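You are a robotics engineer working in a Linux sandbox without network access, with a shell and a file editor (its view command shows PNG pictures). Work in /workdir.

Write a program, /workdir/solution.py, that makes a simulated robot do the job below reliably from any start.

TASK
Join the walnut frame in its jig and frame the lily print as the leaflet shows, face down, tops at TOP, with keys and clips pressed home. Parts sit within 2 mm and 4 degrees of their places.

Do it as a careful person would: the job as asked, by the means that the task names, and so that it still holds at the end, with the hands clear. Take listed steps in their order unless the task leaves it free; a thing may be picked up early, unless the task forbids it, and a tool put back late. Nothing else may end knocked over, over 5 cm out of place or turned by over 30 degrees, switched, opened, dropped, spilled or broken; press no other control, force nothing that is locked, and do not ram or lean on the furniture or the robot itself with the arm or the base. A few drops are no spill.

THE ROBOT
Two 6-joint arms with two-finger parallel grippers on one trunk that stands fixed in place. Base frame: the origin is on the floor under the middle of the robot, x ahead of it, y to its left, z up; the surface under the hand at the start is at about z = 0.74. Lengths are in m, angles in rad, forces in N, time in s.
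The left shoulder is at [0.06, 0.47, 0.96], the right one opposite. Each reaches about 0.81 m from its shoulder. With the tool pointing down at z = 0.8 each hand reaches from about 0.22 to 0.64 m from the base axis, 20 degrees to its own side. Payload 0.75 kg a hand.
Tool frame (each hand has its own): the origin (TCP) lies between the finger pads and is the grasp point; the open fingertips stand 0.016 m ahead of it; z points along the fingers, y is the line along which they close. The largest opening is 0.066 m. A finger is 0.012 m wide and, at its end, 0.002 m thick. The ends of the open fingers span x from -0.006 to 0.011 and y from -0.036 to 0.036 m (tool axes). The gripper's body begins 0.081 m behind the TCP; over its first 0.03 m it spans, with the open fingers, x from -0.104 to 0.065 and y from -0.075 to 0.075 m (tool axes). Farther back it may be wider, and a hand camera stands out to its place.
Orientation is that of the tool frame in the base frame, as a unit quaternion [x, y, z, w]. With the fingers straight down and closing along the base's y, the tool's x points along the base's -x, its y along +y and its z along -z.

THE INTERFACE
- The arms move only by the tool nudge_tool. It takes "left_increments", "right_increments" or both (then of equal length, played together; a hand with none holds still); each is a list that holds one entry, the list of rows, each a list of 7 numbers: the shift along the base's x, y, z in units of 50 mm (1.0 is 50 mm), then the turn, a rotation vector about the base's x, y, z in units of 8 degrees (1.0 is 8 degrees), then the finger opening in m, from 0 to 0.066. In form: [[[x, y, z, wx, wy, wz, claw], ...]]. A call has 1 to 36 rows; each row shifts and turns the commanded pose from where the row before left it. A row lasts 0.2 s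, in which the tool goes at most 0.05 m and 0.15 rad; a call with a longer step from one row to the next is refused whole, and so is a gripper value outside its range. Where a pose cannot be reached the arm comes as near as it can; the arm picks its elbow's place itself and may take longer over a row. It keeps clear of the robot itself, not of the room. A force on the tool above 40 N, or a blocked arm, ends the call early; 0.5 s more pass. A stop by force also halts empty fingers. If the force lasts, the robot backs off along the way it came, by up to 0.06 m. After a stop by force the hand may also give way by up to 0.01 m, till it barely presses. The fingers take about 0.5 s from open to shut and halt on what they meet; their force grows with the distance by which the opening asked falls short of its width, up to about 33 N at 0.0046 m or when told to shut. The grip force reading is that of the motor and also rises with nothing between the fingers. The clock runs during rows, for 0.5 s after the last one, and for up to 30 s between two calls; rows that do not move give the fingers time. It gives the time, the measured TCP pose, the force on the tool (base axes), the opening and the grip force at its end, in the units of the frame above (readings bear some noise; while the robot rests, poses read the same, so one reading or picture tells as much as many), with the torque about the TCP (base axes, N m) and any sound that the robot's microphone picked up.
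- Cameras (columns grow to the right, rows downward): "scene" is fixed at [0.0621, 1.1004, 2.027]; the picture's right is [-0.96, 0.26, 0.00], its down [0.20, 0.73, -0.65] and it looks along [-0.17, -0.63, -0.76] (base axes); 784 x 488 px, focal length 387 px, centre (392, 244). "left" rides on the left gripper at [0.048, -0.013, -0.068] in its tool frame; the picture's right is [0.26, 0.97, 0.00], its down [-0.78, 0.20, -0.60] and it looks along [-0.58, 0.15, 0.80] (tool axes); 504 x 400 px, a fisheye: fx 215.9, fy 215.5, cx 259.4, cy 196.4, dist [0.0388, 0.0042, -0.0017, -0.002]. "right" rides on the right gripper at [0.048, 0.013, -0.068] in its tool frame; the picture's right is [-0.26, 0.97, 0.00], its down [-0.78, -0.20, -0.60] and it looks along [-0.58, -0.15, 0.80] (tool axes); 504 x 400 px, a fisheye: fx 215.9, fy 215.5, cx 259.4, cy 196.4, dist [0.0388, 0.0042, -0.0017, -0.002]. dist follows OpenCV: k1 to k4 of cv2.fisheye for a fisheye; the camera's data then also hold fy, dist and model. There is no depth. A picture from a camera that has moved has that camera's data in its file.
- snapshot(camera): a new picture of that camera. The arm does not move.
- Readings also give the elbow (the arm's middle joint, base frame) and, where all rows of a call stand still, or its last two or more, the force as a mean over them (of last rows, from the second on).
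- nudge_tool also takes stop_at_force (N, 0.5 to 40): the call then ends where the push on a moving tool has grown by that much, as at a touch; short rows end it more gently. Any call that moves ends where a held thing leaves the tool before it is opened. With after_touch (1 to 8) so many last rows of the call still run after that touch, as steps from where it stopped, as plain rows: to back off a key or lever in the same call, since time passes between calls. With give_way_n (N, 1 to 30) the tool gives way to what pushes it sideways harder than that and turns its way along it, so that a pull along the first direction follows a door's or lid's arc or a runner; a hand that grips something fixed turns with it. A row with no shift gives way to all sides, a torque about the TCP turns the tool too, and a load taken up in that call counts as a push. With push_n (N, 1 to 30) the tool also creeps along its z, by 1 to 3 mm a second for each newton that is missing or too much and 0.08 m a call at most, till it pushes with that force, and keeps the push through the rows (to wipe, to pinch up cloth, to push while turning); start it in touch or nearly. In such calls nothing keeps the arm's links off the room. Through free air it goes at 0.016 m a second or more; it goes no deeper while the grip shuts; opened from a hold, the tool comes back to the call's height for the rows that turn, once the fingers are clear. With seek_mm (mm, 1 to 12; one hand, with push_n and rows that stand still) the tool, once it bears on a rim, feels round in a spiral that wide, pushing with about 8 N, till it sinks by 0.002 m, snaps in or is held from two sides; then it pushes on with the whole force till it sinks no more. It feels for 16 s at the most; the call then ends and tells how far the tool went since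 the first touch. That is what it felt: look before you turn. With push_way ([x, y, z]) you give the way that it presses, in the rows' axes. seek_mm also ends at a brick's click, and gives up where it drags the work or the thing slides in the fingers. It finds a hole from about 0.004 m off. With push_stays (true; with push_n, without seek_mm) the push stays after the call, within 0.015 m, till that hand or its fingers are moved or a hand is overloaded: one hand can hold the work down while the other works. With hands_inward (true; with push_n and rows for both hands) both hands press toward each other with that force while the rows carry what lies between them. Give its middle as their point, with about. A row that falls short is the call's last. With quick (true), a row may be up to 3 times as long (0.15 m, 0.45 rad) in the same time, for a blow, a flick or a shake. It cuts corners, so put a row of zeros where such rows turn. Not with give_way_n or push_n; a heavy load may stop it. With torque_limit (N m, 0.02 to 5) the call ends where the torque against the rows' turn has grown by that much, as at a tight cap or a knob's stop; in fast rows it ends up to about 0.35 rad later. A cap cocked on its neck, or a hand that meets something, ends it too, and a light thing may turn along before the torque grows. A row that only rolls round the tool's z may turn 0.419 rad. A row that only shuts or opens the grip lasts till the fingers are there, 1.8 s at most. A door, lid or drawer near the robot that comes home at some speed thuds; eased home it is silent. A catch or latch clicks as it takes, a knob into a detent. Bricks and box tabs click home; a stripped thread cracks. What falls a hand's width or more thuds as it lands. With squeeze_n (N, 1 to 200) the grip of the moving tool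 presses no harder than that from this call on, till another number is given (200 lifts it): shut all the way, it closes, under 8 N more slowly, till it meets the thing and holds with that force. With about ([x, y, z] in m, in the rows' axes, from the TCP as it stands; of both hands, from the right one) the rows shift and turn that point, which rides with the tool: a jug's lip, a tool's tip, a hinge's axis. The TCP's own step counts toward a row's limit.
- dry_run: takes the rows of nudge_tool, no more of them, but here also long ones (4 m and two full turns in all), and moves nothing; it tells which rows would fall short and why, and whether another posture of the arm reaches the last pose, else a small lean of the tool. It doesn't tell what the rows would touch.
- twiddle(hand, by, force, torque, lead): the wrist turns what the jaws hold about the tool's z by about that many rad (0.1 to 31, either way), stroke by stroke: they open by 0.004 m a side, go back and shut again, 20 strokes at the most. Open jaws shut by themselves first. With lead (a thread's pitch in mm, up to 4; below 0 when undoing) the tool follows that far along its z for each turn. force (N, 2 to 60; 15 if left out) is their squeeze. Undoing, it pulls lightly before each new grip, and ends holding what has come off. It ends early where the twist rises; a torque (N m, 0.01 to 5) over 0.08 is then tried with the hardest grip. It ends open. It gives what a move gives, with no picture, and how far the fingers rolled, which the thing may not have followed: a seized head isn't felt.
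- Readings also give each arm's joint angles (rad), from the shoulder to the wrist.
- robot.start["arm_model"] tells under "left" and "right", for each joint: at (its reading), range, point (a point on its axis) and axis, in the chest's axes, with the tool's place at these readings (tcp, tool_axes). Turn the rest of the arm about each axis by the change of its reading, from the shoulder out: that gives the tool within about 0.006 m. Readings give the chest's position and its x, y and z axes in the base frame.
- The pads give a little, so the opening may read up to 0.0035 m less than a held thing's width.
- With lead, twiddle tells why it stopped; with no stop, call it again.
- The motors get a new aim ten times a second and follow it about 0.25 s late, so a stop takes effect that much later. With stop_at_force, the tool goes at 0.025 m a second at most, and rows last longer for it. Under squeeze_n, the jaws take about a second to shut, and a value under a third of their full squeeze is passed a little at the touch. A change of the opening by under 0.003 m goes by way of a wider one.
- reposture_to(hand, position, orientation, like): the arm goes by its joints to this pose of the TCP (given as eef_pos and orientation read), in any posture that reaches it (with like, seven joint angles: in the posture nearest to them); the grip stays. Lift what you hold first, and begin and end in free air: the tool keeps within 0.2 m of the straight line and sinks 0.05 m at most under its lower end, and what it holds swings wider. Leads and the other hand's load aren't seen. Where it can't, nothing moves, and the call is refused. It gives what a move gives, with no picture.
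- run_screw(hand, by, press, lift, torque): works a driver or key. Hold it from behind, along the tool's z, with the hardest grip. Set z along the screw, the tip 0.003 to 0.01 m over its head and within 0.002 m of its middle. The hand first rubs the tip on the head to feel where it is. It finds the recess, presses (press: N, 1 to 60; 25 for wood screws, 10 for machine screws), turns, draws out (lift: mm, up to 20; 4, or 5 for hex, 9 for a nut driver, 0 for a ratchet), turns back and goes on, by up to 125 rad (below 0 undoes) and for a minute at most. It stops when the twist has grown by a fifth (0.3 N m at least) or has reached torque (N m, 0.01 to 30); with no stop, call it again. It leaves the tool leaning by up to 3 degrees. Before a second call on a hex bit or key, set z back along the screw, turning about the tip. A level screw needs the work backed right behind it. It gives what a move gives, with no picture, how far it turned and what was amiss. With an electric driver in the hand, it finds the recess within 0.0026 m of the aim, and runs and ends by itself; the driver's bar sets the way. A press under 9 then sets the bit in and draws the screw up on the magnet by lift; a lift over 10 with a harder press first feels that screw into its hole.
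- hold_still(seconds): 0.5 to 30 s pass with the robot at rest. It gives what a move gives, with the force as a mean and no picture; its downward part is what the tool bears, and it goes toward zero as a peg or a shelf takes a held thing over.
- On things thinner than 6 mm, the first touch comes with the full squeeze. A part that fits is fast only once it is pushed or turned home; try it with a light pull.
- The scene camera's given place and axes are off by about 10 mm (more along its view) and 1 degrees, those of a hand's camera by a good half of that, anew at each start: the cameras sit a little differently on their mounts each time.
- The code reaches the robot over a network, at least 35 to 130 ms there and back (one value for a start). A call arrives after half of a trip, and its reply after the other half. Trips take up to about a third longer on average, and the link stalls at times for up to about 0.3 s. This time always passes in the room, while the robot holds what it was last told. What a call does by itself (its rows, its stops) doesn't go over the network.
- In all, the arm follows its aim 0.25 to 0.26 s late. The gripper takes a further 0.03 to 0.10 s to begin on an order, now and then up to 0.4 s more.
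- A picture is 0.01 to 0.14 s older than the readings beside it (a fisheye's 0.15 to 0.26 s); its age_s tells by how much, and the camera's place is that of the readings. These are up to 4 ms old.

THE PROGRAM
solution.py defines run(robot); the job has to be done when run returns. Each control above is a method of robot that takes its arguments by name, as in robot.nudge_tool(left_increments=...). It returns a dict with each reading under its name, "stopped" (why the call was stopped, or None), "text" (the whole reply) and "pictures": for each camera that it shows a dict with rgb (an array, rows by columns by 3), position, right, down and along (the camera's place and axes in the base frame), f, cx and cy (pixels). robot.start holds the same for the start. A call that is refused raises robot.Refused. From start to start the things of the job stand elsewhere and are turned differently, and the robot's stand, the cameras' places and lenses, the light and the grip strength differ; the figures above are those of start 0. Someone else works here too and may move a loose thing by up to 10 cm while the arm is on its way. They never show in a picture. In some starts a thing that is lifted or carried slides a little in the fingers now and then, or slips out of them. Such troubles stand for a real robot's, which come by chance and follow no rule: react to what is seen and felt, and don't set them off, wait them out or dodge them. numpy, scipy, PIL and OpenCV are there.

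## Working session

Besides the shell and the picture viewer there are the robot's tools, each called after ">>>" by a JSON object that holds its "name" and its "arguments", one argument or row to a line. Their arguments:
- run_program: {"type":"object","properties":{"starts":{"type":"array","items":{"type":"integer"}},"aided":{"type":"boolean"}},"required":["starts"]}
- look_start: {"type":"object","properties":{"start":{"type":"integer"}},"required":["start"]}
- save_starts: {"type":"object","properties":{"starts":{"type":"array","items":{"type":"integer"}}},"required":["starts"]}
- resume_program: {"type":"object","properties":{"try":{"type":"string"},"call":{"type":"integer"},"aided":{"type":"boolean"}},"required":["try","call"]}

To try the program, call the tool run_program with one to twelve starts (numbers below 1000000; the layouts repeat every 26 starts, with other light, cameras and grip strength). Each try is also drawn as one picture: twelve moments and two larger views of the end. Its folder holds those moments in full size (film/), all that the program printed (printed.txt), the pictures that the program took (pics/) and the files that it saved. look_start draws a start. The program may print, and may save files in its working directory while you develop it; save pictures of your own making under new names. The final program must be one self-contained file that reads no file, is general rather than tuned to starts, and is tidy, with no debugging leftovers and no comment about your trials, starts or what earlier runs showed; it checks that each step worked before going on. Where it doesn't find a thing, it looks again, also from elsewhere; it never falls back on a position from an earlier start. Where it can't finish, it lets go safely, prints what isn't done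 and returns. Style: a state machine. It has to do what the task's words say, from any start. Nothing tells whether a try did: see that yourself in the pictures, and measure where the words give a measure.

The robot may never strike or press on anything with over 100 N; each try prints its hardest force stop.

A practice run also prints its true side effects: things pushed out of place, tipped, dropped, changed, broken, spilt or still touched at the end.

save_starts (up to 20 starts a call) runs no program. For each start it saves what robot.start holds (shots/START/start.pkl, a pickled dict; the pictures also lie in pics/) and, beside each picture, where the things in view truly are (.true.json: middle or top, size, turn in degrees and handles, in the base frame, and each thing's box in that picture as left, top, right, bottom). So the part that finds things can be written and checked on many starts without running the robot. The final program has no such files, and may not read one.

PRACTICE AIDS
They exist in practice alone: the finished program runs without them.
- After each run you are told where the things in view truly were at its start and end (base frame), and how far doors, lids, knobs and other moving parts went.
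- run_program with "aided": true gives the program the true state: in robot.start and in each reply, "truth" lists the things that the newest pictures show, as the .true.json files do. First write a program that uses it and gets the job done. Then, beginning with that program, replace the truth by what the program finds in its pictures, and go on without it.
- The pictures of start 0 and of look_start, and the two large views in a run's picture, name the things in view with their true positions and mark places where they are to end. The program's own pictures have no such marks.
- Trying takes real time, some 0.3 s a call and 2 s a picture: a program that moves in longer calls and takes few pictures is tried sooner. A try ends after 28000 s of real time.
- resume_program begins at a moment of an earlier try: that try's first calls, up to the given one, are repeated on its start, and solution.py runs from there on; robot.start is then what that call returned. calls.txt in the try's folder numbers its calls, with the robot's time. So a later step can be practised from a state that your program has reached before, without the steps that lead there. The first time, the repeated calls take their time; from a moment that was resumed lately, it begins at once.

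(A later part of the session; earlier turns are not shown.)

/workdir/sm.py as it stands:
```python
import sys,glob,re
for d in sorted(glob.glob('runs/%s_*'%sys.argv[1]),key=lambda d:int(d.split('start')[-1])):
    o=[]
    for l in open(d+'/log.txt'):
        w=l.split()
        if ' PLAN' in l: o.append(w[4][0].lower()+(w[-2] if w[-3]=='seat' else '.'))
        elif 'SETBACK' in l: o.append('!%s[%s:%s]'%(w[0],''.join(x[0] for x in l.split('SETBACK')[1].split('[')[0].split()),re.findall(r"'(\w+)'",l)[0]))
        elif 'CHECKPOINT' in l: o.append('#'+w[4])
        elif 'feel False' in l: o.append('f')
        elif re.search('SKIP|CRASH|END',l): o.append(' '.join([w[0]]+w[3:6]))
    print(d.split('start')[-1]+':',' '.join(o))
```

>>> {"name": "run_program", "arguments": {
  "starts": [4,5,7,8,9,10,14,15,17,19,22,25],
  "aided": true
}}

```text
start 4: the program ran to its end; ended at 142 s after 74 calls; force stops 0; side effects: join rail2 is still touched; picture: runs/032_start4/film.png
truly, at the start (base frame, m): mitred rail middle [0.495, -0.241, 0.763], turned 0.0 degrees; mitred rail middle [0.501, -0.309, 0.763], turned -178.0 degrees; mitred rail middle [0.553, -0.499, 0.752], turned 13.0 degrees; mitred rail middle [0.57, -0.394, 0.763], turned 162.0 degrees; acrylic pane middle [0.497, 0.299, 0.831], turned -90.0 degrees; lily pond print middle [0.56, 0.299, 0.831], turned -90.0 degrees; hardboard back middle [0.626, 0.299, 0.831], turned -90.0 degrees; dovetail key middle [0.362, 0.42, 0.748], turned 24.0 degrees; retaining clip middle [0.37, 0.38, 0.758], turned 57.0 degrees; dovetail key middle [0.314, 0.345, 0.748], turned -143.0 degrees; retaining clip middle [0.428, 0.324, 0.761], turned -90.0 degrees; dovetail key middle [0.315, 0.247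, 0.748], turned 153.0 degrees; retaining clip middle [0.428, 0.274, 0.761], turned -90.0 degrees; dovetail key middle [0.358, 0.193, 0.759], turned -115.0 degrees; retaining clip middle [0.481, 0.158, 0.745], turned 137.0 degrees; squaring jig middle [0.5, -0.016, 0.755], turned -90.0 degrees
truly, at the end (base frame, m): mitred rail middle [0.495, -0.241, 0.763], turned 0.0 degrees; mitred rail middle [0.501, -0.309, 0.763], turned -178.0 degrees; mitred rail middle [0.41, -0.015, 0.85], turned -90.0 degrees; mitred rail middle [0.57, -0.394, 0.763], turned 162.0 degrees; acrylic pane middle [0.497, 0.299, 0.831], turned -90.0 degrees; lily pond print middle [0.56, 0.299, 0.831], turned -90.0 degrees; hardboard back middle [0.626, 0.299, 0.831], turned -90.0 degrees; dovetail key middle [0.362, 0.42, 0.748], turned 24.0 degrees; retaining clip middle [0.37, 0.38, 0.758], turned 57.0 degrees; dovetail key middle [0.314, 0.345, 0.748], turned -143.0 degrees; retaining clip middle [0.428, 0.324, 0.761], turned -90.0 degrees; dovetail key middle [0.315, 0.247, 0.748], turned 153.0 degrees; retaining clip middle [0.428, 0.274, 0.761], turned -90.0 degrees; dovetail key middle [0.358, 0.193, 0.759], turned -115.0 degrees; retaining clip middle [0.481, 0.158, 0.745], turned 137.0 degrees; squaring jig middle [0.5, -0.016, 0.755], turned -90.0 degrees
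TypeError('refit() takes from 4 to 5 positional arguments but 6 were given')

start 5: the program ran to its end; ended at 149 s after 74 calls; force stops 0; side effects: join rail3 is still touched; picture: runs/032_start5/film.png
truly, at the start (base frame, m): mitred rail middle [0.603, -0.262, 0.763], turned 6.0 degrees; mitred rail middle [0.609, -0.321, 0.763], turned 6.0 degrees; mitred rail middle [0.616, -0.381, 0.763], turned 6.0 degrees; mitred rail middle [0.532, -0.561, 0.752], turned -158.0 degrees; acrylic pane middle [0.547, 0.249, 0.831], turned -90.0 degrees; lily pond print middle [0.61, 0.249, 0.831], turned -90.0 degrees; hardboard back middle [0.676, 0.249, 0.831], turned -90.0 degrees; dovetail key middle [0.427, 0.396, 0.748], turned 18.0 degrees; retaining clip middle [0.518, 0.332, 0.756], turned 2.0 degrees; dovetail key middle [0.346, 0.3, 0.748], turned 134.0 degrees; retaining clip middle [0.479, 0.274, 0.761], turned -90.0 degrees; dovetail key middle [0.344, 0.224, 0.748], turned 169.0 degrees; retaining clip middle [0.479, 0.224, 0.761], turned -90.0 degrees; dovetail key middle [0.366, 0.186, 0.748], turned 111.0 degrees; retaining clip middle [0.509, 0.163, 0.758], turned 179.0 degrees; sheet board middle [0.545, 0.249, 0.756], turned -90.0 degrees
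truly, at the end (base frame, m): mitred rail middle [0.603, -0.262, 0.763], turned 6.0 degrees; mitred rail middle [0.609, -0.321, 0.763], turned 6.0 degrees; mitred rail middle [0.616, -0.381, 0.763], turned 6.0 degrees; mitred rail middle [0.46, -0.065, 0.848], turned -90.0 degrees; acrylic pane middle [0.547, 0.249, 0.831], turned -90.0 degrees; lily pond print middle [0.61, 0.249, 0.831], turned -90.0 degrees; hardboard back middle [0.676, 0.249, 0.831], turned -90.0 degrees; retaining clip middle [0.518, 0.332, 0.756], turned 2.0 degrees; dovetail key middle [0.346, 0.3, 0.748], turned 134.0 degrees; retaining clip middle [0.479, 0.274, 0.761], turned -90.0 degrees; dovetail key middle [0.344, 0.224, 0.748], turned 169.0 degrees; retaining clip middle [0.479, 0.224, 0.761], turned -90.0 degrees; dovetail key middle [0.366, 0.186, 0.748], turned 111.0 degrees; retaining clip middle [0.509, 0.163, 0.758], turned 179.0 degrees; squaring jig middle [0.55, -0.066, 0.755], turned -90.0 degrees; moulding board middle [0.613, -0.351, 0.745], turned -84.0 degrees
TypeError('refit() takes from 4 to 5 positional arguments but 6 were given')

start 7: the program ran to its end; ended at 143 s after 74 calls; force stops 0; side effects: join rail2 is still touched; picture: runs/032_start7/film.png
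truly, at the start (base frame, m): mitred rail middle [0.545, -0.291, 0.763], turned 0.0 degrees; mitred rail middle [0.565, -0.231, 0.752], turned -1.0 degrees; mitred rail middle [0.539, -0.556, 0.752], turned 12.0 degrees; mitred rail middle [0.493, -0.407, 0.763], turned -10.0 degrees; acrylic pane middle [0.547, 0.249, 0.831], turned -90.0 degrees; lily pond print middle [0.61, 0.249, 0.831], turned -90.0 degrees; hardboard back middle [0.676, 0.249, 0.831], turned -90.0 degrees; dovetail key middle [0.346, 0.36, 0.748], turned -178.0 degrees; retaining clip middle [0.43, 0.416, 0.747], turned 96.0 degrees; dovetail key middle [0.362, 0.26, 0.748], turned -162.0 degrees; retaining clip middle [0.517, 0.299, 0.758], turned -128.0 degrees; dovetail key middle [0.409, 0.244, 0.759], turned -155.0 degrees; retaining clip middle [0.478, 0.224, 0.761], turned -90.0 degrees; dovetail key middle [0.42, 0.174, 0.759], turned -45.0 degrees; retaining clip middle [0.478, 0.174, 0.761], turned -90.0 degrees; sheet board middle [0.545, 0.249, 0.756], turned -90.0 degrees
truly, at the end (base frame, m): mitred rail middle [0.545, -0.291, 0.763], turned 0.0 degrees; mitred rail middle [0.565, -0.231, 0.752], turned -1.0 degrees; mitred rail middle [0.46, -0.064, 0.851], turned -90.0 degrees; mitred rail middle [0.493, -0.407, 0.763], turned -10.0 degrees; acrylic pane middle [0.547, 0.249, 0.831], turned -90.0 degrees; lily pond print middle [0.61, 0.249, 0.831], turned -90.0 degrees; hardboard back middle [0.676, 0.249, 0.831], turned -90.0 degrees; dovetail key middle [0.346, 0.36, 0.748], turned -178.0 degrees; dovetail key middle [0.362, 0.26, 0.748], turned -162.0 degrees; retaining clip middle [0.517, 0.299, 0.758], turned -128.0 degrees; dovetail key middle [0.409, 0.244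, 0.759], turned -155.0 degrees; retaining clip middle [0.478, 0.224, 0.761], turned -90.0 degrees; dovetail key middle [0.42, 0.174, 0.759], turned -45.0 degrees; retaining clip middle [0.478, 0.174, 0.761], turned -90.0 degrees; squaring jig middle [0.55, -0.066, 0.755], turned -90.0 degrees; moulding board middle [0.545, -0.381, 0.745], turned -90.0 degrees
TypeError('refit() takes from 4 to 5 positional arguments but 6 were given')

start 8: the program ran to its end; ended at 154 s after 80 calls; force stops 0; side effects: join rail2 is still touched; picture: runs/032_start8/film.png
truly, at the start (base frame, m): mitred rail middle [0.505, -0.294, 0.763], turned 166.0 degrees; mitred rail middle [0.579, -0.363, 0.763], turned -10.0 degrees; mitred rail middle [0.602, -0.438, 0.763], turned -11.0 degrees; mitred rail middle [0.512, -0.534, 0.758], turned -178.0 degrees; acrylic pane middle [0.547, 0.249, 0.831], turned -90.0 degrees; lily pond print middle [0.61, 0.249, 0.831], turned -90.0 degrees; hardboard back middle [0.676, 0.249, 0.831], turned -90.0 degrees; dovetail key middle [0.346, 0.327, 0.748], turned -163.0 degrees; retaining clip middle [0.438, 0.315, 0.758], turned -150.0 degrees; dovetail key middle [0.351, 0.288, 0.748], turned 104.0 degrees; retaining clip middle [0.478, 0.274, 0.761], turned -90.0 degrees; dovetail key middle [0.358, 0.249, 0.748], turned -105.0 degrees; retaining clip middle [0.478, 0.224, 0.761], turned -90.0 degrees; dovetail key middle [0.348, 0.125, 0.748], turned 23.0 degrees; retaining clip middle [0.516, 0.156, 0.758], turned -51.0 degrees; squaring jig middle [0.55, -0.066, 0.755], turned -90.0 degrees
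truly, at the end (base frame, m): mitred rail middle [0.505, -0.294, 0.763], turned 166.0 degrees; mitred rail middle [0.579, -0.363, 0.763], turned -10.0 degrees; mitred rail middle [0.459, -0.063, 0.851], turned -90.0 degrees; mitred rail middle [0.512, -0.534, 0.758], turned -178.0 degrees; acrylic pane middle [0.547, 0.249, 0.831], turned -90.0 degrees; lily pond print middle [0.61, 0.249, 0.831], turned -90.0 degrees; hardboard back middle [0.676, 0.249, 0.831], turned -90.0 degrees; dovetail key middle [0.346, 0.327, 0.748], turned -163.0 degrees; retaining clip middle [0.438, 0.315, 0.758], turned -150.0 degrees; dovetail key middle [0.351, 0.288, 0.748], turned 104.0 degrees; retaining clip middle [0.478, 0.274, 0.761], turned -90.0 degrees; dovetail key middle [0.358, 0.249, 0.748], turned -105.0 degrees; retaining clip middle [0.478, 0.224, 0.761], turned -90.0 degrees; dovetail key middle [0.348, 0.125, 0.748], turned 23.0 degrees; retaining clip middle [0.516, 0.156, 0.758], turned -51.0 degrees; squaring jig middle [0.55, -0.066, 0.755], turned -90.0 degrees
TypeError('refit() takes from 4 to 5 positional arguments but 6 were given')

start 9: the program ran to its end; ended at 151 s after 77 calls; force stops 0; side effects: join rail0 is still touched; picture: runs/032_start9/film.png
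truly, at the start (base frame, m): mitred rail middle [0.514, -0.247, 0.757], turned 175.0 degrees; mitred rail middle [0.489, -0.355, 0.763], turned -8.0 degrees; mitred rail middle [0.48, -0.414, 0.763], turned -8.0 degrees; mitred rail middle [0.48, -0.576, 0.757], turned -142.0 degrees; acrylic pane middle [0.497, 0.249, 0.831], turned -90.0 degrees; lily pond print middle [0.56, 0.249, 0.831], turned -90.0 degrees; hardboard back middle [0.626, 0.249, 0.831], turned -90.0 degrees; dovetail key middle [0.345, 0.351, 0.759], turned 109.0 degrees; dovetail key middle [0.367, 0.305, 0.759], turned 111.0 degrees; retaining clip middle [0.455, 0.268, 0.761], turned 57.0 degrees; dovetail key middle [0.319, 0.247, 0.748], turned 139.0 degrees; retaining clip middle [0.456, 0.19, 0.761], turned 125.0 degrees; dovetail key middle [0.306, 0.141, 0.748], turned -159.0 degrees; retaining clip middle [0.41, 0.134, 0.753], turned 166.0 degrees; squaring jig middle [0.5, -0.066, 0.755], turned -90.0 degrees; sheet board middle [0.495, 0.249, 0.756], turned -90.0 degrees
truly, at the end (base frame, m): mitred rail middle [0.41, -0.065, 0.85], turned -90.0 degrees; mitred rail middle [0.489, -0.355, 0.763], turned -8.0 degrees; mitred rail middle [0.48, -0.414, 0.763], turned -8.0 degrees; mitred rail middle [0.48, -0.576, 0.757], turned -142.0 degrees; acrylic pane middle [0.497, 0.249, 0.831], turned -90.0 degrees; lily pond print middle [0.56, 0.249, 0.831], turned -90.0 degrees; hardboard back middle [0.626, 0.249, 0.831], turned -90.0 degrees; dovetail key middle [0.345, 0.351, 0.759], turned 109.0 degrees; retaining clip middle [0.443, 0.366, 0.753], turned 51.0 degrees; dovetail key middle [0.367, 0.305, 0.759], turned 111.0 degrees; retaining clip middle [0.455, 0.268,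 0.761], turned 57.0 degrees; dovetail key middle [0.319, 0.247, 0.748], turned 139.0 degrees; retaining clip middle [0.456, 0.19, 0.761], turned 125.0 degrees; dovetail key middle [0.306, 0.141, 0.748], turned -159.0 degrees; retaining clip middle [0.41, 0.134, 0.753], turned 166.0 degrees; squaring jig middle [0.5, -0.066, 0.755], turned -90.0 degrees
TypeError('refit() takes from 4 to 5 positional arguments but 6 were given')

start 10: the program ran to its end; ended at 143 s after 74 calls; force stops 0; side effects: join rail2 is still touched; picture: runs/032_start10/film.png
truly, at the start (base frame, m): mitred rail middle [0.59, -0.265, 0.763], turned -3.0 degrees; mitred rail middle [0.538, -0.354, 0.763], turned 1.0 degrees; mitred rail middle [0.539, -0.414, 0.763], turned 1.0 degrees; mitred rail middle [0.547, -0.543, 0.758], turned 148.0 degrees; acrylic pane middle [0.497, 0.249, 0.831], turned -90.0 degrees; lily pond print middle [0.56, 0.249, 0.831], turned -90.0 degrees; hardboard back middle [0.626, 0.249, 0.831], turned -90.0 degrees; dovetail key middle [0.38, 0.382, 0.746], turned -16.0 degrees; retaining clip middle [0.446, 0.31, 0.761], turned 120.0 degrees; dovetail key middle [0.306, 0.294, 0.748], turned -92.0 degrees; retaining clip middle [0.428, 0.274, 0.761], turned -90.0 degrees; dovetail key middle [0.365, 0.249, 0.759], turned -46.0 degrees; retaining clip middle [0.463, 0.266, 0.758], turned 3.0 degrees; dovetail key middle [0.383, 0.121, 0.748], turned -52.0 degrees; retaining clip middle [0.417, 0.119, 0.745], turned -163.0 degrees; squaring jig middle [0.5, -0.066, 0.755], turned -90.0 degrees
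truly, at the end (base frame, m): mitred rail middle [0.59, -0.265, 0.763], turned -3.0 degrees; mitred rail middle [0.538, -0.354, 0.763], turned 1.0 degrees; mitred rail middle [0.41, -0.064, 0.846], turned -90.0 degrees; mitred rail middle [0.547, -0.543, 0.758], turned 148.0 degrees; acrylic pane middle [0.497, 0.249, 0.831], turned -90.0 degrees; lily pond print middle [0.56, 0.249, 0.831], turned -90.0 degrees; hardboard back middle [0.626, 0.249, 0.831], turned -90.0 degrees; dovetail key middle [0.38, 0.382, 0.746], turned -16.0 degrees; retaining clip middle [0.446, 0.31, 0.761], turned 120.0 degrees; dovetail key middle [0.306, 0.294, 0.748], turned -92.0 degrees; retaining clip middle [0.428, 0.274, 0.761], turned -90.0 degrees; dovetail key middle [0.365, 0.249, 0.759], turned -46.0 degrees; retaining clip middle [0.463, 0.266, 0.758], turned 3.0 degrees; dovetail key middle [0.383, 0.121, 0.748], turned -52.0 degrees; retaining clip middle [0.417, 0.119, 0.745], turned -163.0 degrees; squaring jig middle [0.5, -0.066, 0.755], turned -90.0 degrees
TypeError('refit() takes from 4 to 5 positional arguments but 6 were given')

start 14: the program ran to its end; ended at 176 s after 96 calls; force stops 0; side effects: join rail2 is still touched; picture: runs/032_start14/film.png
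truly, at the start (base frame, m): mitred rail middle [0.522, -0.274, 0.763], turned -7.0 degrees; mitred rail middle [0.514, -0.334, 0.763], turned -7.0 degrees; mitred rail middle [0.506, -0.393, 0.763], turned -7.0 degrees; mitred rail middle [0.566, -0.483, 0.763], turned 9.0 degrees; acrylic pane middle [0.547, 0.249, 0.831], turned -90.0 degrees; lily pond print middle [0.61, 0.249, 0.831], turned -90.0 degrees; hardboard back middle [0.676, 0.249, 0.831], turned -90.0 degrees; dovetail key middle [0.339, 0.325, 0.748], turned -132.0 degrees; retaining clip middle [0.477, 0.361, 0.753], turned -2.0 degrees; dovetail key middle [0.369, 0.287, 0.746], turned 62.0 degrees; retaining clip middle [0.478, 0.274, 0.761], turned -90.0 degrees; dovetail key middle [0.355, 0.207, 0.748], turned -157.0 degrees; retaining clip middle [0.478, 0.224, 0.761], turned -90.0 degrees; dovetail key middle [0.405, 0.096, 0.748], turned -122.0 degrees; retaining clip middle [0.519, 0.161, 0.756], turned -176.0 degrees; sheet board middle [0.545, 0.249, 0.756], turned -90.0 degrees
truly, at the end (base frame, m): mitred rail middle [0.522, -0.274, 0.763], turned -7.0 degrees; mitred rail middle [0.514, -0.334, 0.763], turned -7.0 degrees; mitred rail middle [0.459, -0.064, 0.85], turned -90.0 degrees; mitred rail middle [0.567, -0.484, 0.763], turned 9.0 degrees; acrylic pane middle [0.547, 0.249, 0.831], turned -90.0 degrees; lily pond print middle [0.61, 0.249, 0.831], turned -90.0 degrees; hardboard back middle [0.676, 0.249, 0.831], turned -90.0 degrees; dovetail key middle [0.339, 0.325, 0.748], turned -132.0 degrees; dovetail key middle [0.369, 0.287, 0.746], turned 62.0 degrees; retaining clip middle [0.478, 0.274, 0.761], turned -90.0 degrees; dovetail key middle [0.355, 0.207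, 0.748], turned -157.0 degrees; retaining clip middle [0.478, 0.224, 0.761], turned -90.0 degrees; dovetail key middle [0.405, 0.096, 0.748], turned -122.0 degrees; retaining clip middle [0.519, 0.161, 0.756], turned -176.0 degrees; squaring jig middle [0.55, -0.066, 0.755], turned -90.0 degrees; moulding board middle [0.51, -0.364, 0.745], turned -97.0 degrees
TypeError('refit() takes from 4 to 5 positional arguments but 6 were given')

start 15: the program ran to its end; ended at 156 s after 81 calls; force stops 0; side effects: join rail3 is still touched; picture: runs/032_start15/film.png
truly, at the start (base frame, m): mitred rail middle [0.51, -0.28, 0.763], turned 6.0 degrees; mitred rail middle [0.516, -0.339, 0.763], turned 6.0 degrees; mitred rail middle [0.522, -0.399, 0.763], turned 6.0 degrees; mitred rail middle [0.528, -0.541, 0.759], turned -103.0 degrees; acrylic pane middle [0.497, 0.249, 0.831], turned -90.0 degrees; lily pond print middle [0.56, 0.249, 0.831], turned -90.0 degrees; hardboard back middle [0.626, 0.249, 0.831], turned -90.0 degrees; dovetail key middle [0.315, 0.369, 0.748], turned 104.0 degrees; retaining clip middle [0.406, 0.425, 0.745], turned -94.0 degrees; dovetail key middle [0.315, 0.262, 0.748], turned 84.0 degrees; retaining clip middle [0.428, 0.274, 0.761], turned -90.0 degrees; dovetail key middle [0.37, 0.224, 0.759], turned -45.0 degrees; retaining clip middle [0.428, 0.224, 0.761], turned -90.0 degrees; dovetail key middle [0.364, 0.163, 0.759], turned 142.0 degrees; retaining clip middle [0.466, 0.186, 0.758], turned -90.0 degrees; sheet board middle [0.495, 0.249, 0.756], turned -90.0 degrees
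truly, at the end (base frame, m): mitred rail middle [0.51, -0.28, 0.763], turned 6.0 degrees; mitred rail middle [0.516, -0.339, 0.763], turned 6.0 degrees; mitred rail middle [0.522, -0.399, 0.763], turned 6.0 degrees; mitred rail middle [0.409, -0.068, 0.849], turned -90.0 degrees; acrylic pane middle [0.497, 0.249, 0.831], turned -90.0 degrees; lily pond print middle [0.56, 0.249, 0.831], turned -90.0 degrees; hardboard back middle [0.626, 0.249, 0.831], turned -90.0 degrees; dovetail key middle [0.315, 0.369, 0.748], turned 104.0 degrees; retaining clip middle [0.406, 0.425, 0.745], turned -94.0 degrees; dovetail key middle [0.315, 0.262, 0.748], turned 84.0 degrees; retaining clip middle [0.428, 0.274, 0.761], turned -90.0 degrees; dovetail key middle [0.37, 0.224, 0.759], turned -45.0 degrees; retaining clip middle [0.428, 0.224, 0.761], turned -90.0 degrees; dovetail key middle [0.364, 0.163, 0.759], turned 142.0 degrees; retaining clip middle [0.466, 0.186, 0.758], turned -90.0 degrees; squaring jig middle [0.5, -0.066, 0.755], turned -90.0 degrees
TypeError('refit() takes from 4 to 5 positional arguments but 6 were given')

start 17: the program ran to its end; ended at 144 s after 79 calls; force stops 0; side effects: join rail3 is still touched; picture: runs/032_start17/film.png
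truly, at the start (base frame, m): mitred rail middle [0.434, -0.498, 0.763], turned -169.0 degrees; mitred rail middle [0.548, -0.276, 0.763], turned -175.0 degrees; mitred rail middle [0.509, -0.425, 0.763], turned 13.0 degrees; mitred rail middle [0.595, -0.523, 0.752], turned 8.0 degrees; acrylic pane middle [0.547, 0.251, 0.831], turned -90.0 degrees; lily pond print middle [0.611, 0.251, 0.831], turned -90.0 degrees; hardboard back middle [0.677, 0.25, 0.831], turned -90.0 degrees; dovetail key middle [0.439, 0.36, 0.759], turned -88.0 degrees; dovetail key middle [0.399, 0.277, 0.759], turned 64.0 degrees; retaining clip middle [0.512, 0.286, 0.758], turned 150.0 degrees; dovetail key middle [0.421, 0.227, 0.759], turned -45.0 degrees; retaining clip middle [0.443, 0.244, 0.756], turned 20.0 degrees; dovetail key middle [0.344, 0.152, 0.748], turned 0.0 degrees; retaining clip middle [0.515, 0.115, 0.747], turned -9.0 degrees; moulding board middle [0.502, -0.396, 0.745], turned -77.0 degrees; squaring jig middle [0.55, -0.066, 0.755], turned -90.0 degrees
truly, at the end (base frame, m): mitred rail middle [0.434, -0.498, 0.763], turned -169.0 degrees; mitred rail middle [0.548, -0.276, 0.763], turned -175.0 degrees; mitred rail middle [0.509, -0.425, 0.763], turned 13.0 degrees; mitred rail middle [0.461, -0.062, 0.847], turned -90.0 degrees; acrylic pane middle [0.547, 0.251, 0.831], turned -90.0 degrees; lily pond print middle [0.611, 0.251, 0.831], turned -90.0 degrees; hardboard back middle [0.677, 0.25, 0.831], turned -90.0 degrees; dovetail key middle [0.439, 0.36, 0.759], turned -88.0 degrees; retaining clip middle [0.48, 0.327, 0.761], turned -90.0 degrees; dovetail key middle [0.399, 0.277, 0.759], turned 64.0 degrees; retaining clip middle [0.512,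 0.286, 0.758], turned 150.0 degrees; dovetail key middle [0.421, 0.227, 0.759], turned -45.0 degrees; retaining clip middle [0.443, 0.244, 0.756], turned 20.0 degrees; dovetail key middle [0.344, 0.152, 0.748], turned 0.0 degrees; retaining clip middle [0.515, 0.115, 0.747], turned -9.0 degrees; squaring jig middle [0.55, -0.066, 0.755], turned -90.0 degrees
TypeError('refit() takes from 4 to 5 positional arguments but 6 were given')

start 19: the program ran to its end; ended at 145 s after 75 calls; force stops 0; side effects: join rail1 is still touched; picture: runs/032_start19/film.png
truly, at the start (base frame, m): mitred rail middle [0.548, -0.323, 0.763], turned -4.0 degrees; mitred rail middle [0.532, -0.585, 0.752], turned 174.0 degrees; mitred rail middle [0.54, -0.443, 0.763], turned -4.0 degrees; mitred rail middle [0.536, -0.503, 0.763], turned -4.0 degrees; acrylic pane middle [0.547, 0.199, 0.831], turned -90.0 degrees; lily pond print middle [0.61, 0.199, 0.831], turned -90.0 degrees; hardboard back middle [0.676, 0.199, 0.831], turned -90.0 degrees; dovetail key middle [0.377, 0.346, 0.748], turned 49.0 degrees; retaining clip middle [0.478, 0.274, 0.761], turned -90.0 degrees; dovetail key middle [0.367, 0.241, 0.746], turned -76.0 degrees; retaining clip middle [0.507, 0.208, 0.761], turned 88.0 degrees; dovetail key middle [0.397, 0.192, 0.759], turned 155.0 degrees; retaining clip middle [0.478, 0.174, 0.761], turned -90.0 degrees; dovetail key middle [0.444, 0.107, 0.759], turned -30.0 degrees; retaining clip middle [0.516, 0.096, 0.756], turned 139.0 degrees; sheet board middle [0.545, 0.199, 0.756], turned -90.0 degrees
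truly, at the end (base frame, m): mitred rail middle [0.548, -0.323, 0.763], turned -4.0 degrees; mitred rail middle [0.459, -0.116, 0.849], turned -90.0 degrees; mitred rail middle [0.54, -0.443, 0.763], turned -4.0 degrees; mitred rail middle [0.536, -0.503, 0.763], turned -4.0 degrees; acrylic pane middle [0.547, 0.199, 0.831], turned -90.0 degrees; lily pond print middle [0.61, 0.199, 0.831], turned -90.0 degrees; hardboard back middle [0.676, 0.199, 0.831], turned -90.0 degrees; dovetail key middle [0.377, 0.346, 0.748], turned 49.0 degrees; retaining clip middle [0.478, 0.274, 0.761], turned -90.0 degrees; dovetail key middle [0.367, 0.241, 0.746], turned -76.0 degrees; retaining clip middle [0.507, 0.208, 0.761], turned 88.0 degrees; dovetail key middle [0.397, 0.192, 0.759], turned 155.0 degrees; retaining clip middle [0.478, 0.174, 0.761], turned -90.0 degrees; dovetail key middle [0.444, 0.107, 0.759], turned -30.0 degrees; retaining clip middle [0.516, 0.096, 0.756], turned 139.0 degrees; squaring jig middle [0.55, -0.116, 0.755], turned -90.0 degrees
TypeError('refit() takes from 4 to 5 positional arguments but 6 were given')

start 22: the program ran to its end; ended at 143 s after 74 calls; force stops 0; side effects: join rail3 is still touched; picture: runs/032_start22/film.png
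truly, at the start (base frame, m): mitred rail middle [0.486, -0.232, 0.763], turned -1.0 degrees; mitred rail middle [0.486, -0.292, 0.763], turned -1.0 degrees; mitred rail middle [0.485, -0.352, 0.763], turned -1.0 degrees; mitred rail middle [0.526, -0.459, 0.759], turned -174.0 degrees; acrylic pane middle [0.547, 0.299, 0.831], turned -90.0 degrees; lily pond print middle [0.61, 0.299, 0.831], turned -90.0 degrees; hardboard back middle [0.676, 0.299, 0.831], turned -90.0 degrees; dovetail key middle [0.37, 0.348, 0.748], turned -108.0 degrees; retaining clip middle [0.464, 0.46, 0.747], turned -4.0 degrees; dovetail key middle [0.42, 0.324, 0.759], turned -45.0 degrees; retaining clip middle [0.507, 0.323, 0.761], turned 62.0 degrees; dovetail key middle [0.42, 0.274, 0.759], turned -45.0 degrees; retaining clip middle [0.478, 0.274, 0.761], turned -90.0 degrees; dovetail key middle [0.357, 0.223, 0.748], turned -174.0 degrees; retaining clip middle [0.511, 0.207, 0.758], turned 6.0 degrees; squaring jig middle [0.55, -0.016, 0.755], turned -90.0 degrees
truly, at the end (base frame, m): mitred rail middle [0.486, -0.232, 0.763], turned -1.0 degrees; mitred rail middle [0.486, -0.292, 0.763], turned -1.0 degrees; mitred rail middle [0.485, -0.352, 0.763], turned -1.0 degrees; mitred rail middle [0.46, -0.017, 0.851], turned -90.0 degrees; acrylic pane middle [0.547, 0.299, 0.831], turned -90.0 degrees; lily pond print middle [0.61, 0.299, 0.831], turned -90.0 degrees; hardboard back middle [0.676, 0.299, 0.831], turned -90.0 degrees; dovetail key middle [0.37, 0.348, 0.748], turned -108.0 degrees; dovetail key middle [0.42, 0.324, 0.759], turned -45.0 degrees; retaining clip middle [0.507, 0.323, 0.761], turned 62.0 degrees; dovetail key middle [0.42, 0.274, 0.759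], turned -45.0 degrees; retaining clip middle [0.478, 0.274, 0.761], turned -90.0 degrees; dovetail key middle [0.357, 0.223, 0.748], turned -174.0 degrees; retaining clip middle [0.511, 0.207, 0.758], turned 6.0 degrees; squaring jig middle [0.55, -0.016, 0.755], turned -90.0 degrees; moulding board middle [0.486, -0.322, 0.745], turned -91.0 degrees
TypeError('refit() takes from 4 to 5 positional arguments but 6 were given')

start 25: the program ran to its end; ended at 142 s after 74 calls; force stops 0; side effects: join rail3 is still touched; picture: runs/032_start25/film.png
truly, at the start (base frame, m): mitred rail middle [0.422, -0.492, 0.752], turned 170.0 degrees; mitred rail middle [0.479, -0.278, 0.763], turned -7.0 degrees; mitred rail middle [0.472, -0.338, 0.763], turned -7.0 degrees; mitred rail middle [0.464, -0.397, 0.763], turned -7.0 degrees; acrylic pane middle [0.497, 0.299, 0.831], turned -90.0 degrees; lily pond print middle [0.56, 0.299, 0.831], turned -90.0 degrees; hardboard back middle [0.626, 0.299, 0.831], turned -90.0 degrees; dovetail key middle [0.352, 0.454, 0.748], turned -169.0 degrees; dovetail key middle [0.37, 0.324, 0.759], turned -45.0 degrees; dovetail key middle [0.392, 0.271, 0.759], turned 46.0 degrees; retaining clip middle [0.468, 0.283, 0.756], turned 30.0 degrees; dovetail key middle [0.298, 0.205, 0.748], turned 40.0 degrees; retaining clip middle [0.437, 0.183, 0.753], turned 176.0 degrees; moulding board middle [0.475, -0.308, 0.745], turned -97.0 degrees; squaring jig middle [0.5, -0.016, 0.755], turned -90.0 degrees; sheet board middle [0.495, 0.299, 0.756], turned -90.0 degrees
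truly, at the end (base frame, m): mitred rail middle [0.422, -0.492, 0.752], turned 170.0 degrees; mitred rail middle [0.479, -0.278, 0.763], turned -7.0 degrees; mitred rail middle [0.472, -0.338, 0.763], turned -7.0 degrees; mitred rail middle [0.41, -0.016, 0.851], turned -90.0 degrees; acrylic pane middle [0.497, 0.299, 0.831], turned -90.0 degrees; lily pond print middle [0.56, 0.299, 0.831], turned -90.0 degrees; hardboard back middle [0.626, 0.299, 0.831], turned -90.0 degrees; dovetail key middle [0.352, 0.454, 0.748], turned -169.0 degrees; retaining clip middle [0.463, 0.439, 0.747], turned -48.0 degrees; dovetail key middle [0.37, 0.324, 0.759], turned -45.0 degrees; retaining clip middle [0.428, 0.324, 0.761], turned -90.0 degrees; dovetail key middle [0.392, 0.271, 0.759], turned 46.0 degrees; retaining clip middle [0.468, 0.283, 0.756], turned 30.0 degrees; dovetail key middle [0.298, 0.205, 0.748], turned 40.0 degrees; retaining clip middle [0.437, 0.183, 0.753], turned 176.0 degrees; squaring jig middle [0.5, -0.016, 0.755], turned -90.0 degrees
TypeError('refit() takes from 4 to 5 positional arguments but 6 were given')
```

```bash
cd /workdir && python3 sm.py 032
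```

```text
4: #0 r0 142 CRASH else job.lay_sheet 142 END 0
5: #0 r0 149 CRASH else job.lay_sheet 149 END 0
7: #0 r0 142 CRASH else job.lay_sheet 142 END 0
8: #0 r0 154 CRASH else job.lay_sheet 154 END 0
9: #0 r0 151 CRASH else job.lay_sheet 151 END 0
10: #0 r0 143 CRASH else job.lay_sheet 143 END 0
14: #0 r0 !139[aphsootf:check_hold] r0 176 CRASH else job.lay_sheet 176 END 0
15: #0 r0 156 CRASH else job.lay_sheet 156 END 0
17: #0 r0 144 CRASH else job.lay_sheet 144 END 0
19: #0 r0 145 CRASH else job.lay_sheet 145 END 0
22: #0 r0 143 CRASH else job.lay_sheet 143 END 0
25: #0 r0 142 CRASH else job.lay_sheet 142 END 0
```

```bash
cd /workdir && cat exp/devlog.py && grep -n "refit" src/*.py && cat mock.py | head -60
```

```text
import pickle, time, traceback, sys, os, glob
np.set_printoptions(precision=2,suppress=True,linewidth=200)
LOG=open('log.txt','w');VIEWS=open('views.pkl','wb');FITS=open('fits.pkl','wb');STATE=dict(n=0,t=0,truth={},calls=0,f=0)
NAMES={globals()[n]:n for n in 'FRAME JIG RAIL KEY CLIP BOARD TRAY PANE PRINT BACK TRUNK LEAFLET_ZONE WALL UNEXPLORED'.split()}
ALLSEATS=RAIL_SEATS+KEY_SEATS+SHEET_SEATS+CLIP_SEATS
def note(*a):
    print('%4.0f c%d v%d'%(STATE['t'],STATE['calls'],STATE['n']-1),*[round(float(x),2) if isinstance(x,(float,np.floating)) else x for x in a],file=LOG,flush=True)
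def _look(s):
    r=s.robot.snapshot(camera=s.hand);s.listen(r);rgb=r['pictures'][s.hand]['rgb'];STATE['truth']=r.get('truth');STATE['n']+=1;STATE['calls']+=1
    pickle.dump(dict(hand=s.hand,png=cv2.imencode('.png',rgb)[1],joints=s.joints,width=s.width,offsets=s.offsets,flex=s.flex,base=s.base,mount=s.mount,cast=s.cast,truth=r.get('truth'),t=STATE['t'],tag=sys._getframe(1).f_code.co_name,lens=(s.lens.focal,s.lens.centre,s.lens.terms)),VIEWS);VIEWS.flush()
    v=View(rgb,s);v.n=STATE['n']-1;return v
Arm.look=_look
_take=Arm.take
def _t(s,r):
    new=hasattr(s,'reply');_take(s,r);STATE['t']=r['time'];STATE['calls']+=new;x='; '.join(l for l in r['text'].split('\n') if l and not l.startswith(('left_','right_','chest','time:')) and 'joints allow a turn' not in l and not l.startswith('stops so far'))
    if (x or r['stopped']) and new: note('TEXT',r['stopped'],x[:400])
Arm.take=_t
def P(T): return '(%.1f %.1f %.1f y%.1f t%.1f)'%(*(T[:3,3]*1e3),heading(T),angle(T[:3,2],Z))
def D(A,B):
    d=difference(A,B);return '[%.1f %.1f %.1f|%.1f %.1f %.1f]'%(*d[:3]*1e3,*np.degrees(d[3:]))
def logfit(who,shape,guess,views,f,hiders=()):
    pickle.dump(dict(who=who,shape=NAMES.get(shape),guess=guess,views=[getattr(v,'n',-1) for v in views],pose=f.pose,score=f.score,hiders=[(NAMES.get(s),T) for s,T in hiders]),FITS);FITS.flush()
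    if who not in('calibrate','find_jig','<genexpr>','find_rails'): note('  f%d'%STATE['f'],who,NAMES.get(shape),f.score,f.count,D(f.pose,guess))
    STATE['f']+=1
_refit=refit
def refit(shape,guess,views,fr,hiders=(),**k):
    f=_refit(shape,guess,views,fr,hiders,**k);logfit(sys._getframe(1).f_code.co_name,shape,guess,views,f,hiders);return f
_fsp=find_small_part
def find_small_part(shape,views,near,*a,**k):
    F=_fsp(shape,views,near,*a,**k)
    if F: logfit('small',shape,pose(near),views,F);note('   ',P(F.pose),float(F.likeness))
    return F
_fr=fit_rail
def fit_rail(guess,views,*a,**k):
    f=_fr(guess,views,*a,**k);logfit(sys._getframe(1).f_code.co_name,RAIL,guess,views,f);return f
_fi=Fit.__init__
def _fit(s,shape,guess,views,sp,re,hiders=(),*a,**k):
    _fi(s,shape,guess,views,sp,re,hiders,*a,**k);w=sys._getframe(1).f_code.co_name
    if w.startswith(('check',)): logfit(w,shape,guess,views,s,hiders)
Fit.__init__=_fit
_settle=Arm.settle
def _s(s,T,across=.7*MM,up=1.5*MM,point=TIP):
    c=STATE['calls'];_settle(s,T,across,up,point);e=(apply(s.tool,point)-apply(T,point))*1e3
    print('settle',STATE['calls']-c,e.round(1),file=RES,flush=True)
    if STATE['calls']-c>5: note('  settle',STATE['calls']-c,e.round(1))
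Arm.settle=_s
_follow=Arm.follow
RES=open('res.txt','w')
def _f(s,path,speed):
    _follow(s,path,speed);print(STATE['calls'],s.hand[0],sys._getframe(1).f_code.co_name,sys._getframe(2).f_code.co_name,((s.joints-path[-1])*1e3).round(),((s.model.forward(s.joints)-s.model.forward(path[-1]))[:3,3]*1e3).round(1),file=RES,flush=True)
Arm.follow=_f
_play=Arm.play
PL=open('plays.pkl','wb')
def _pl(s,aims,**k):
    q=s.joints;a0=s.aim
    try: _play(s,aims,**k)
    finally:
        if sys._getframe(1).f_code.co_name=='push': l=sys._getframe(1).f_locals;print('push',STATE['calls'],D(s.tool,l['T']),'%.1f'%l['strain'],s.force,file=RES,flush=True)
        if sys._getframe(2).f_code.co_name=='step': l=sys._getframe(3).f_locals;print('feel',STATE['calls'],D(s.tool,l['T']),np.round(np.array(l['offset'])*1e3,1),s.force,file=RES,flush=True)
        r=s.reply;pickle.dump(dict(hand=s.hand,q0=q,q=s.joints,aims=[s.model.inverse(T) for T in [a0]+aims],F=r[s.hand+'_contact_force'],M=r[s.hand+'_ft_torque'],who=[sys._getframe(i).f_code.co_name for i in(1,2)],k=k,c=STATE['calls'],tag=STATE.get('tag')),PL);PL.flush()
Arm.play=_pl
_plan=Job.plan
def _p(s,part,*a):
    t=time.process_time();m=_plan(s,part,*a)
    if not m: note('NOPLAN',NAMES[part.shape],P(part.pose));STATE['np']=STATE.get('np',0)+1;save(s,'n%d'%STATE['np']);return m
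    note('PLAN',NAMES[part.shape],P(part.pose),m.arm.hand,'cost',m.cost,'w %.0f/%.0f'%(m.grasp.width*1e3,m.opening*1e3),'lean %.0f>%.0f'%tuple(angle((T@m.grasp.tool)[:3,2],-Z) for T in(part.pose,m.target.pose)),'seat',ALLSEATS.index(m.target.seat) if m.target.seat else P(m.target.pose),'%.1fs'%(time.process_time()-t));return m
Job.plan=_p
_so=Arm.set_opening
def _o(s,o,**k):
    _so(s,o,**k)
    if o==0: note('  grip',s.width*1e3)
Arm.set_opening=_o
def truth(*words):
    t=STATE['truth'] or []
    t=t.get('things',t) if isinstance(t,dict) else t
    return [x for x in t if any(w in str(x) for w in words)]
def save(job,name):
    B=lambda b:b and (NAMES[b.shape],b.pose)
    pickle.dump(dict(arms=[{k:getattr(a,k) for k in('offsets','flex','base','mount','cast','opening','aim','joints')} for a in job.arms],jig=job.jig.pose,home=job.home,edge=job.edge,fix=[B(b) for b in job.fixtures],boards=[B(b) for b in job.boards.values()],loose=[B(b) for b in job.loose],fitted={ALLSEATS.index(s):T for s,T in job.fitted.items()},loads=[B(job.loads[a]) for a in job.arms],drawn=job.board_drawn,t=STATE['t'],calls=STATE['calls'],start=STATE['start']),open('ck_%s.pkl'%name,'wb'));note('CHECKPOINT',name,STATE['calls'])
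def make(robot,cls):
    if robot.start['time']==0:
        STATE['start']=os.path.abspath('start.pkl');pickle.dump(robot.start,open('start.pkl','wb'));return cls(robot),False
    now=robot.start;C=[pickle.load(open(f,'rb')) for f in glob.glob('/workdir/runs/*_%s/ck_[0-9]*.pkl'%os.getcwd().split('_')[-1])]
    c=min(C,key=lambda c:abs(c['t']-now['time'])*.01+sum(norm(a['joints']-np.delete(now[h+'_joint angles'],2)) for a,h in zip(c['arms'],HANDS)))
    class R:
        start=pickle.load(open(c['start'],'rb'))
        def __getattr__(s,k): return getattr(robot,k)
    job=cls(R());B=lambda b:b and Body(globals()[b[0]],b[1])
    for a,d,l in zip(job.arms,c['arms'],c['loads']): a.__dict__.update(d);a.take(now);job.loads[a]=B(l)
    job.jig=Body(JIG,c['jig']);job.home=c['home'];job.edge=c['edge'];job.fixtures=[B(b) for b in c['fix']];job.boards={B(b).shape:B(b) for b in c['boards']};job.loose=[B(b) for b in c['loose']];job.fitted={ALLSEATS[i]:T for i,T in c['fitted'].items()};job.unexplored=[];job.board_drawn=c.get('drawn')
    STATE.update(calls=c['calls'],start=c['start']);note('RESUMED',c['t'],now['time']);return job,True
src/f_find.py:10:def refit(shape, guess, views, freedom, hiders=(), good=0.5, nudges=rings(5, 10), **options):
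src/f_find.py:169:        fits.append(refit(JIG, align_slab(view, JIG, T), [view], spread(20, 20, 5, 5), good=0.62,
src/f_find.py:201:    return max((refit(shape, T, views, spread(20, 5, 2, 5), [(other, T @ at) for other, at in hiders])
src/g_bench.py:156:                fit = max((refit(JIG, T, [view], spread(20, 20, 5, 5), good=0.6)
src/g_bench.py:249:        fit = refit(BOARD, levelled(board.pose, TABLE), views, spread(10, 1, 0.1, 3),
src/g_bench.py:263:        fit = refit(SOCKETS[seat.shape], self.jig.pose @ seat.pose, [view], spread(3, 1e-3, 1e-3, 0.2), self.hiders(view),
src/g_bench.py:275:            fit = refit(shape, levelled(self.jig.pose, TABLE), views, spread(10, 0.1, 1e-3, 4), hiders, good)
src/g_bench.py:356:        fit = refit(load.shape, guess, [view], spread(10, 4, 3, 8), good=0.66, nudges=slides, axes=guess)
src/h_job.py:121:            fit = despite_glare(lambda: refit(part.shape, part.pose, views, spread(1, 0.6, 0.5, 1.5), good=0.4),
from off import *
import traceback,signal
def _al(*a): print("HANG",[(f.name,f.lineno) for f in traceback.extract_stack()[2:14]],flush=True);raise TimeoutError
signal.signal(signal.SIGALRM,_al)
NAMES={globals()[n]:n for n in 'FRAME JIG RAIL KEY CLIP BOARD TRAY PANE PRINT BACK TRUNK LEAFLET_ZONE WALL'.split()}
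def truths(n):
    f=f'/workdir/shots/{n}/all.json'
    if os.path.exists(f): return json.load(open(f))
    out=[];S=[json.load(open(g)) for g in glob.glob(f'/workdir/shots/{n}/pics/*.true.json')]
    for d in sorted(glob.glob(f'/workdir/runs/*_start{n}/views.pkl')):
        L=load(d.split('/')[-2]);S+=[e['truth'] for e in L if e.get('truth') and e['t']<125]
    for d in S:
        for x in (d.get('things',d) if isinstance(d,dict) else d):
            if not any(y['name']==x['name'] and (norm(np.subtract(y['centre'],x['centre']))<.012 or x['name'].split()[-1] not in('rail','key','clip')) for y in out): out.append(x)
    json.dump(out,open(f,'w'));return out
CLOCK=[0];VERB=[0]
def say(*a):
    if VERB[0]: print('%4.0f'%CLOCK[0],*[round(float(x),2) if isinstance(x,float) else x for x in a])
def _follow(s,path,speed):
    P_=[s.model.forward(q) for q in path];CLOCK[0]+=1.3+sum(max(gap(a,b)[0]/speed,np.radians(gap(a,b)[1])/.65) for a,b in zip(P_,P_[1:]));s.joints=np.array(path[-1])
def _to(s,T,*a,**k):
    q=s.joints_for(T);CLOCK[0]+=2
    if q is not None: s.joints=q
    return True
def _push(s,T,force,*a,**k):
    w=sys._getframe(1).f_code.co_name;_to(s,shifted(T,Z*{'touch':.012,'put_down':.02}.get(w,max(0,(s.tool-T)[2,3]))));return 0
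def _open(s,o):
    s.opening=s.width=o;l=sys._getframe(1).f_locals
    if o==0 and 'grasp' in l: s.width=l['grasp'].width
_f0=_follow
def _follow2(s,*a):
    if s.opening or sys._getframe(2).f_code.co_name=='go' and sys._getframe(3).f_code.co_name=='touch': s.width=s.opening
    _f0(s,*a)
class V:
    def __init__(s,a): s.arm=a;s.tool=a.tool;s.camera=a.tool@a.mount
    def overlap(s,*a): return 1
    def compare(s,*a): pass
class Fit_:
    def __init__(s,shape,guess,*a,**k): s.pose=guess;s.score=.9;s.count=100
Arm.follow=_follow2;Arm.settle=Arm.feel_in=_to;Arm.push=_push;Arm.set_opening=_open;Arm.reset_aim=Arm.play=lambda *a:None;Arm.look=lambda s:V(s);Arm.drag=lambda s,by:_to(s,shifted(s.tool,by))
import off
off.Fit=Fit_;off.fit_rail=lambda g,*a:Fit_(0,g)
off.find_small_part=lambda *a:Fit_(0,(lambda l:l.get('part') or l.get('clip'))(dict(sys._getframe(1).f_locals)).pose)
SB=[]
def _sb(s,m): Exception.__init__(s,m);SB.append(m+' '+'/'.join(sys._getframe(i).f_code.co_name for i in(2,3,4)));say('SETBACK',SB[-1])
Setback.__init__=_sb
_plan=Job.plan;PL=[]
def _p(s,part,*a):
    t=time.process_time()
    try: m=_plan(s,part,*a)
    except Setback: SB[-1]+=' '+NAMES[part.shape]+P(part.pose);raise
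    if not m: SB.append('noplan '+NAMES[part.shape]+P(part.pose));return m
    PL.append(NAMES[part.shape][0].lower()+('%.0f'%m.cost if m.target.seat else '.'))
    say('PLAN',NAMES[part.shape],P(part.pose),m.arm.hand,'cost',m.cost,'w %.0f/%.0f'%(m.grasp.width*1e3,m.opening*1e3),'lean %.0f>%.0f'%tuple(angle((T@m.grasp.tool)[:3,2],-Z) for T in(part.pose,m.target.pose)),'seat',ALLSEATS.index(m.target.seat) if m.target.seat else P(m.target.pose),'%.1fs'%(time.process_time()-t));return m
Job.plan=_p
def world(n,seed=0):
    rng=np.random.default_rng(seed);job=job_from('028_start%d/ck_0.pkl'%(0,2,3,4,9,20)[(n+seed)%6]);T_=truths(n);get=lambda w:[x for x in T_ if w in x['name']]
    pane=get('pane')[0];J=get('jig');B=flat(*pane['centre'][:2],TABLE,pane['yaw']+90)@pose(-2*MM*X)
    jig=flat(*J[0]['centre'][:2],TABLE,J[0]['yaw']+90) if J else flat(round(B[0,3]/.05)*.05,B[1,3]-.315,TABLE)
    job.jig=Body(JIG,jig);job.home=jig;job.edge=jig[0,3]-.22;job.fixtures=job.fixtures[:1]+[Body(z,pose(jig[:3,3])) for z in(LEAFLET_ZONE,WALL)]
```

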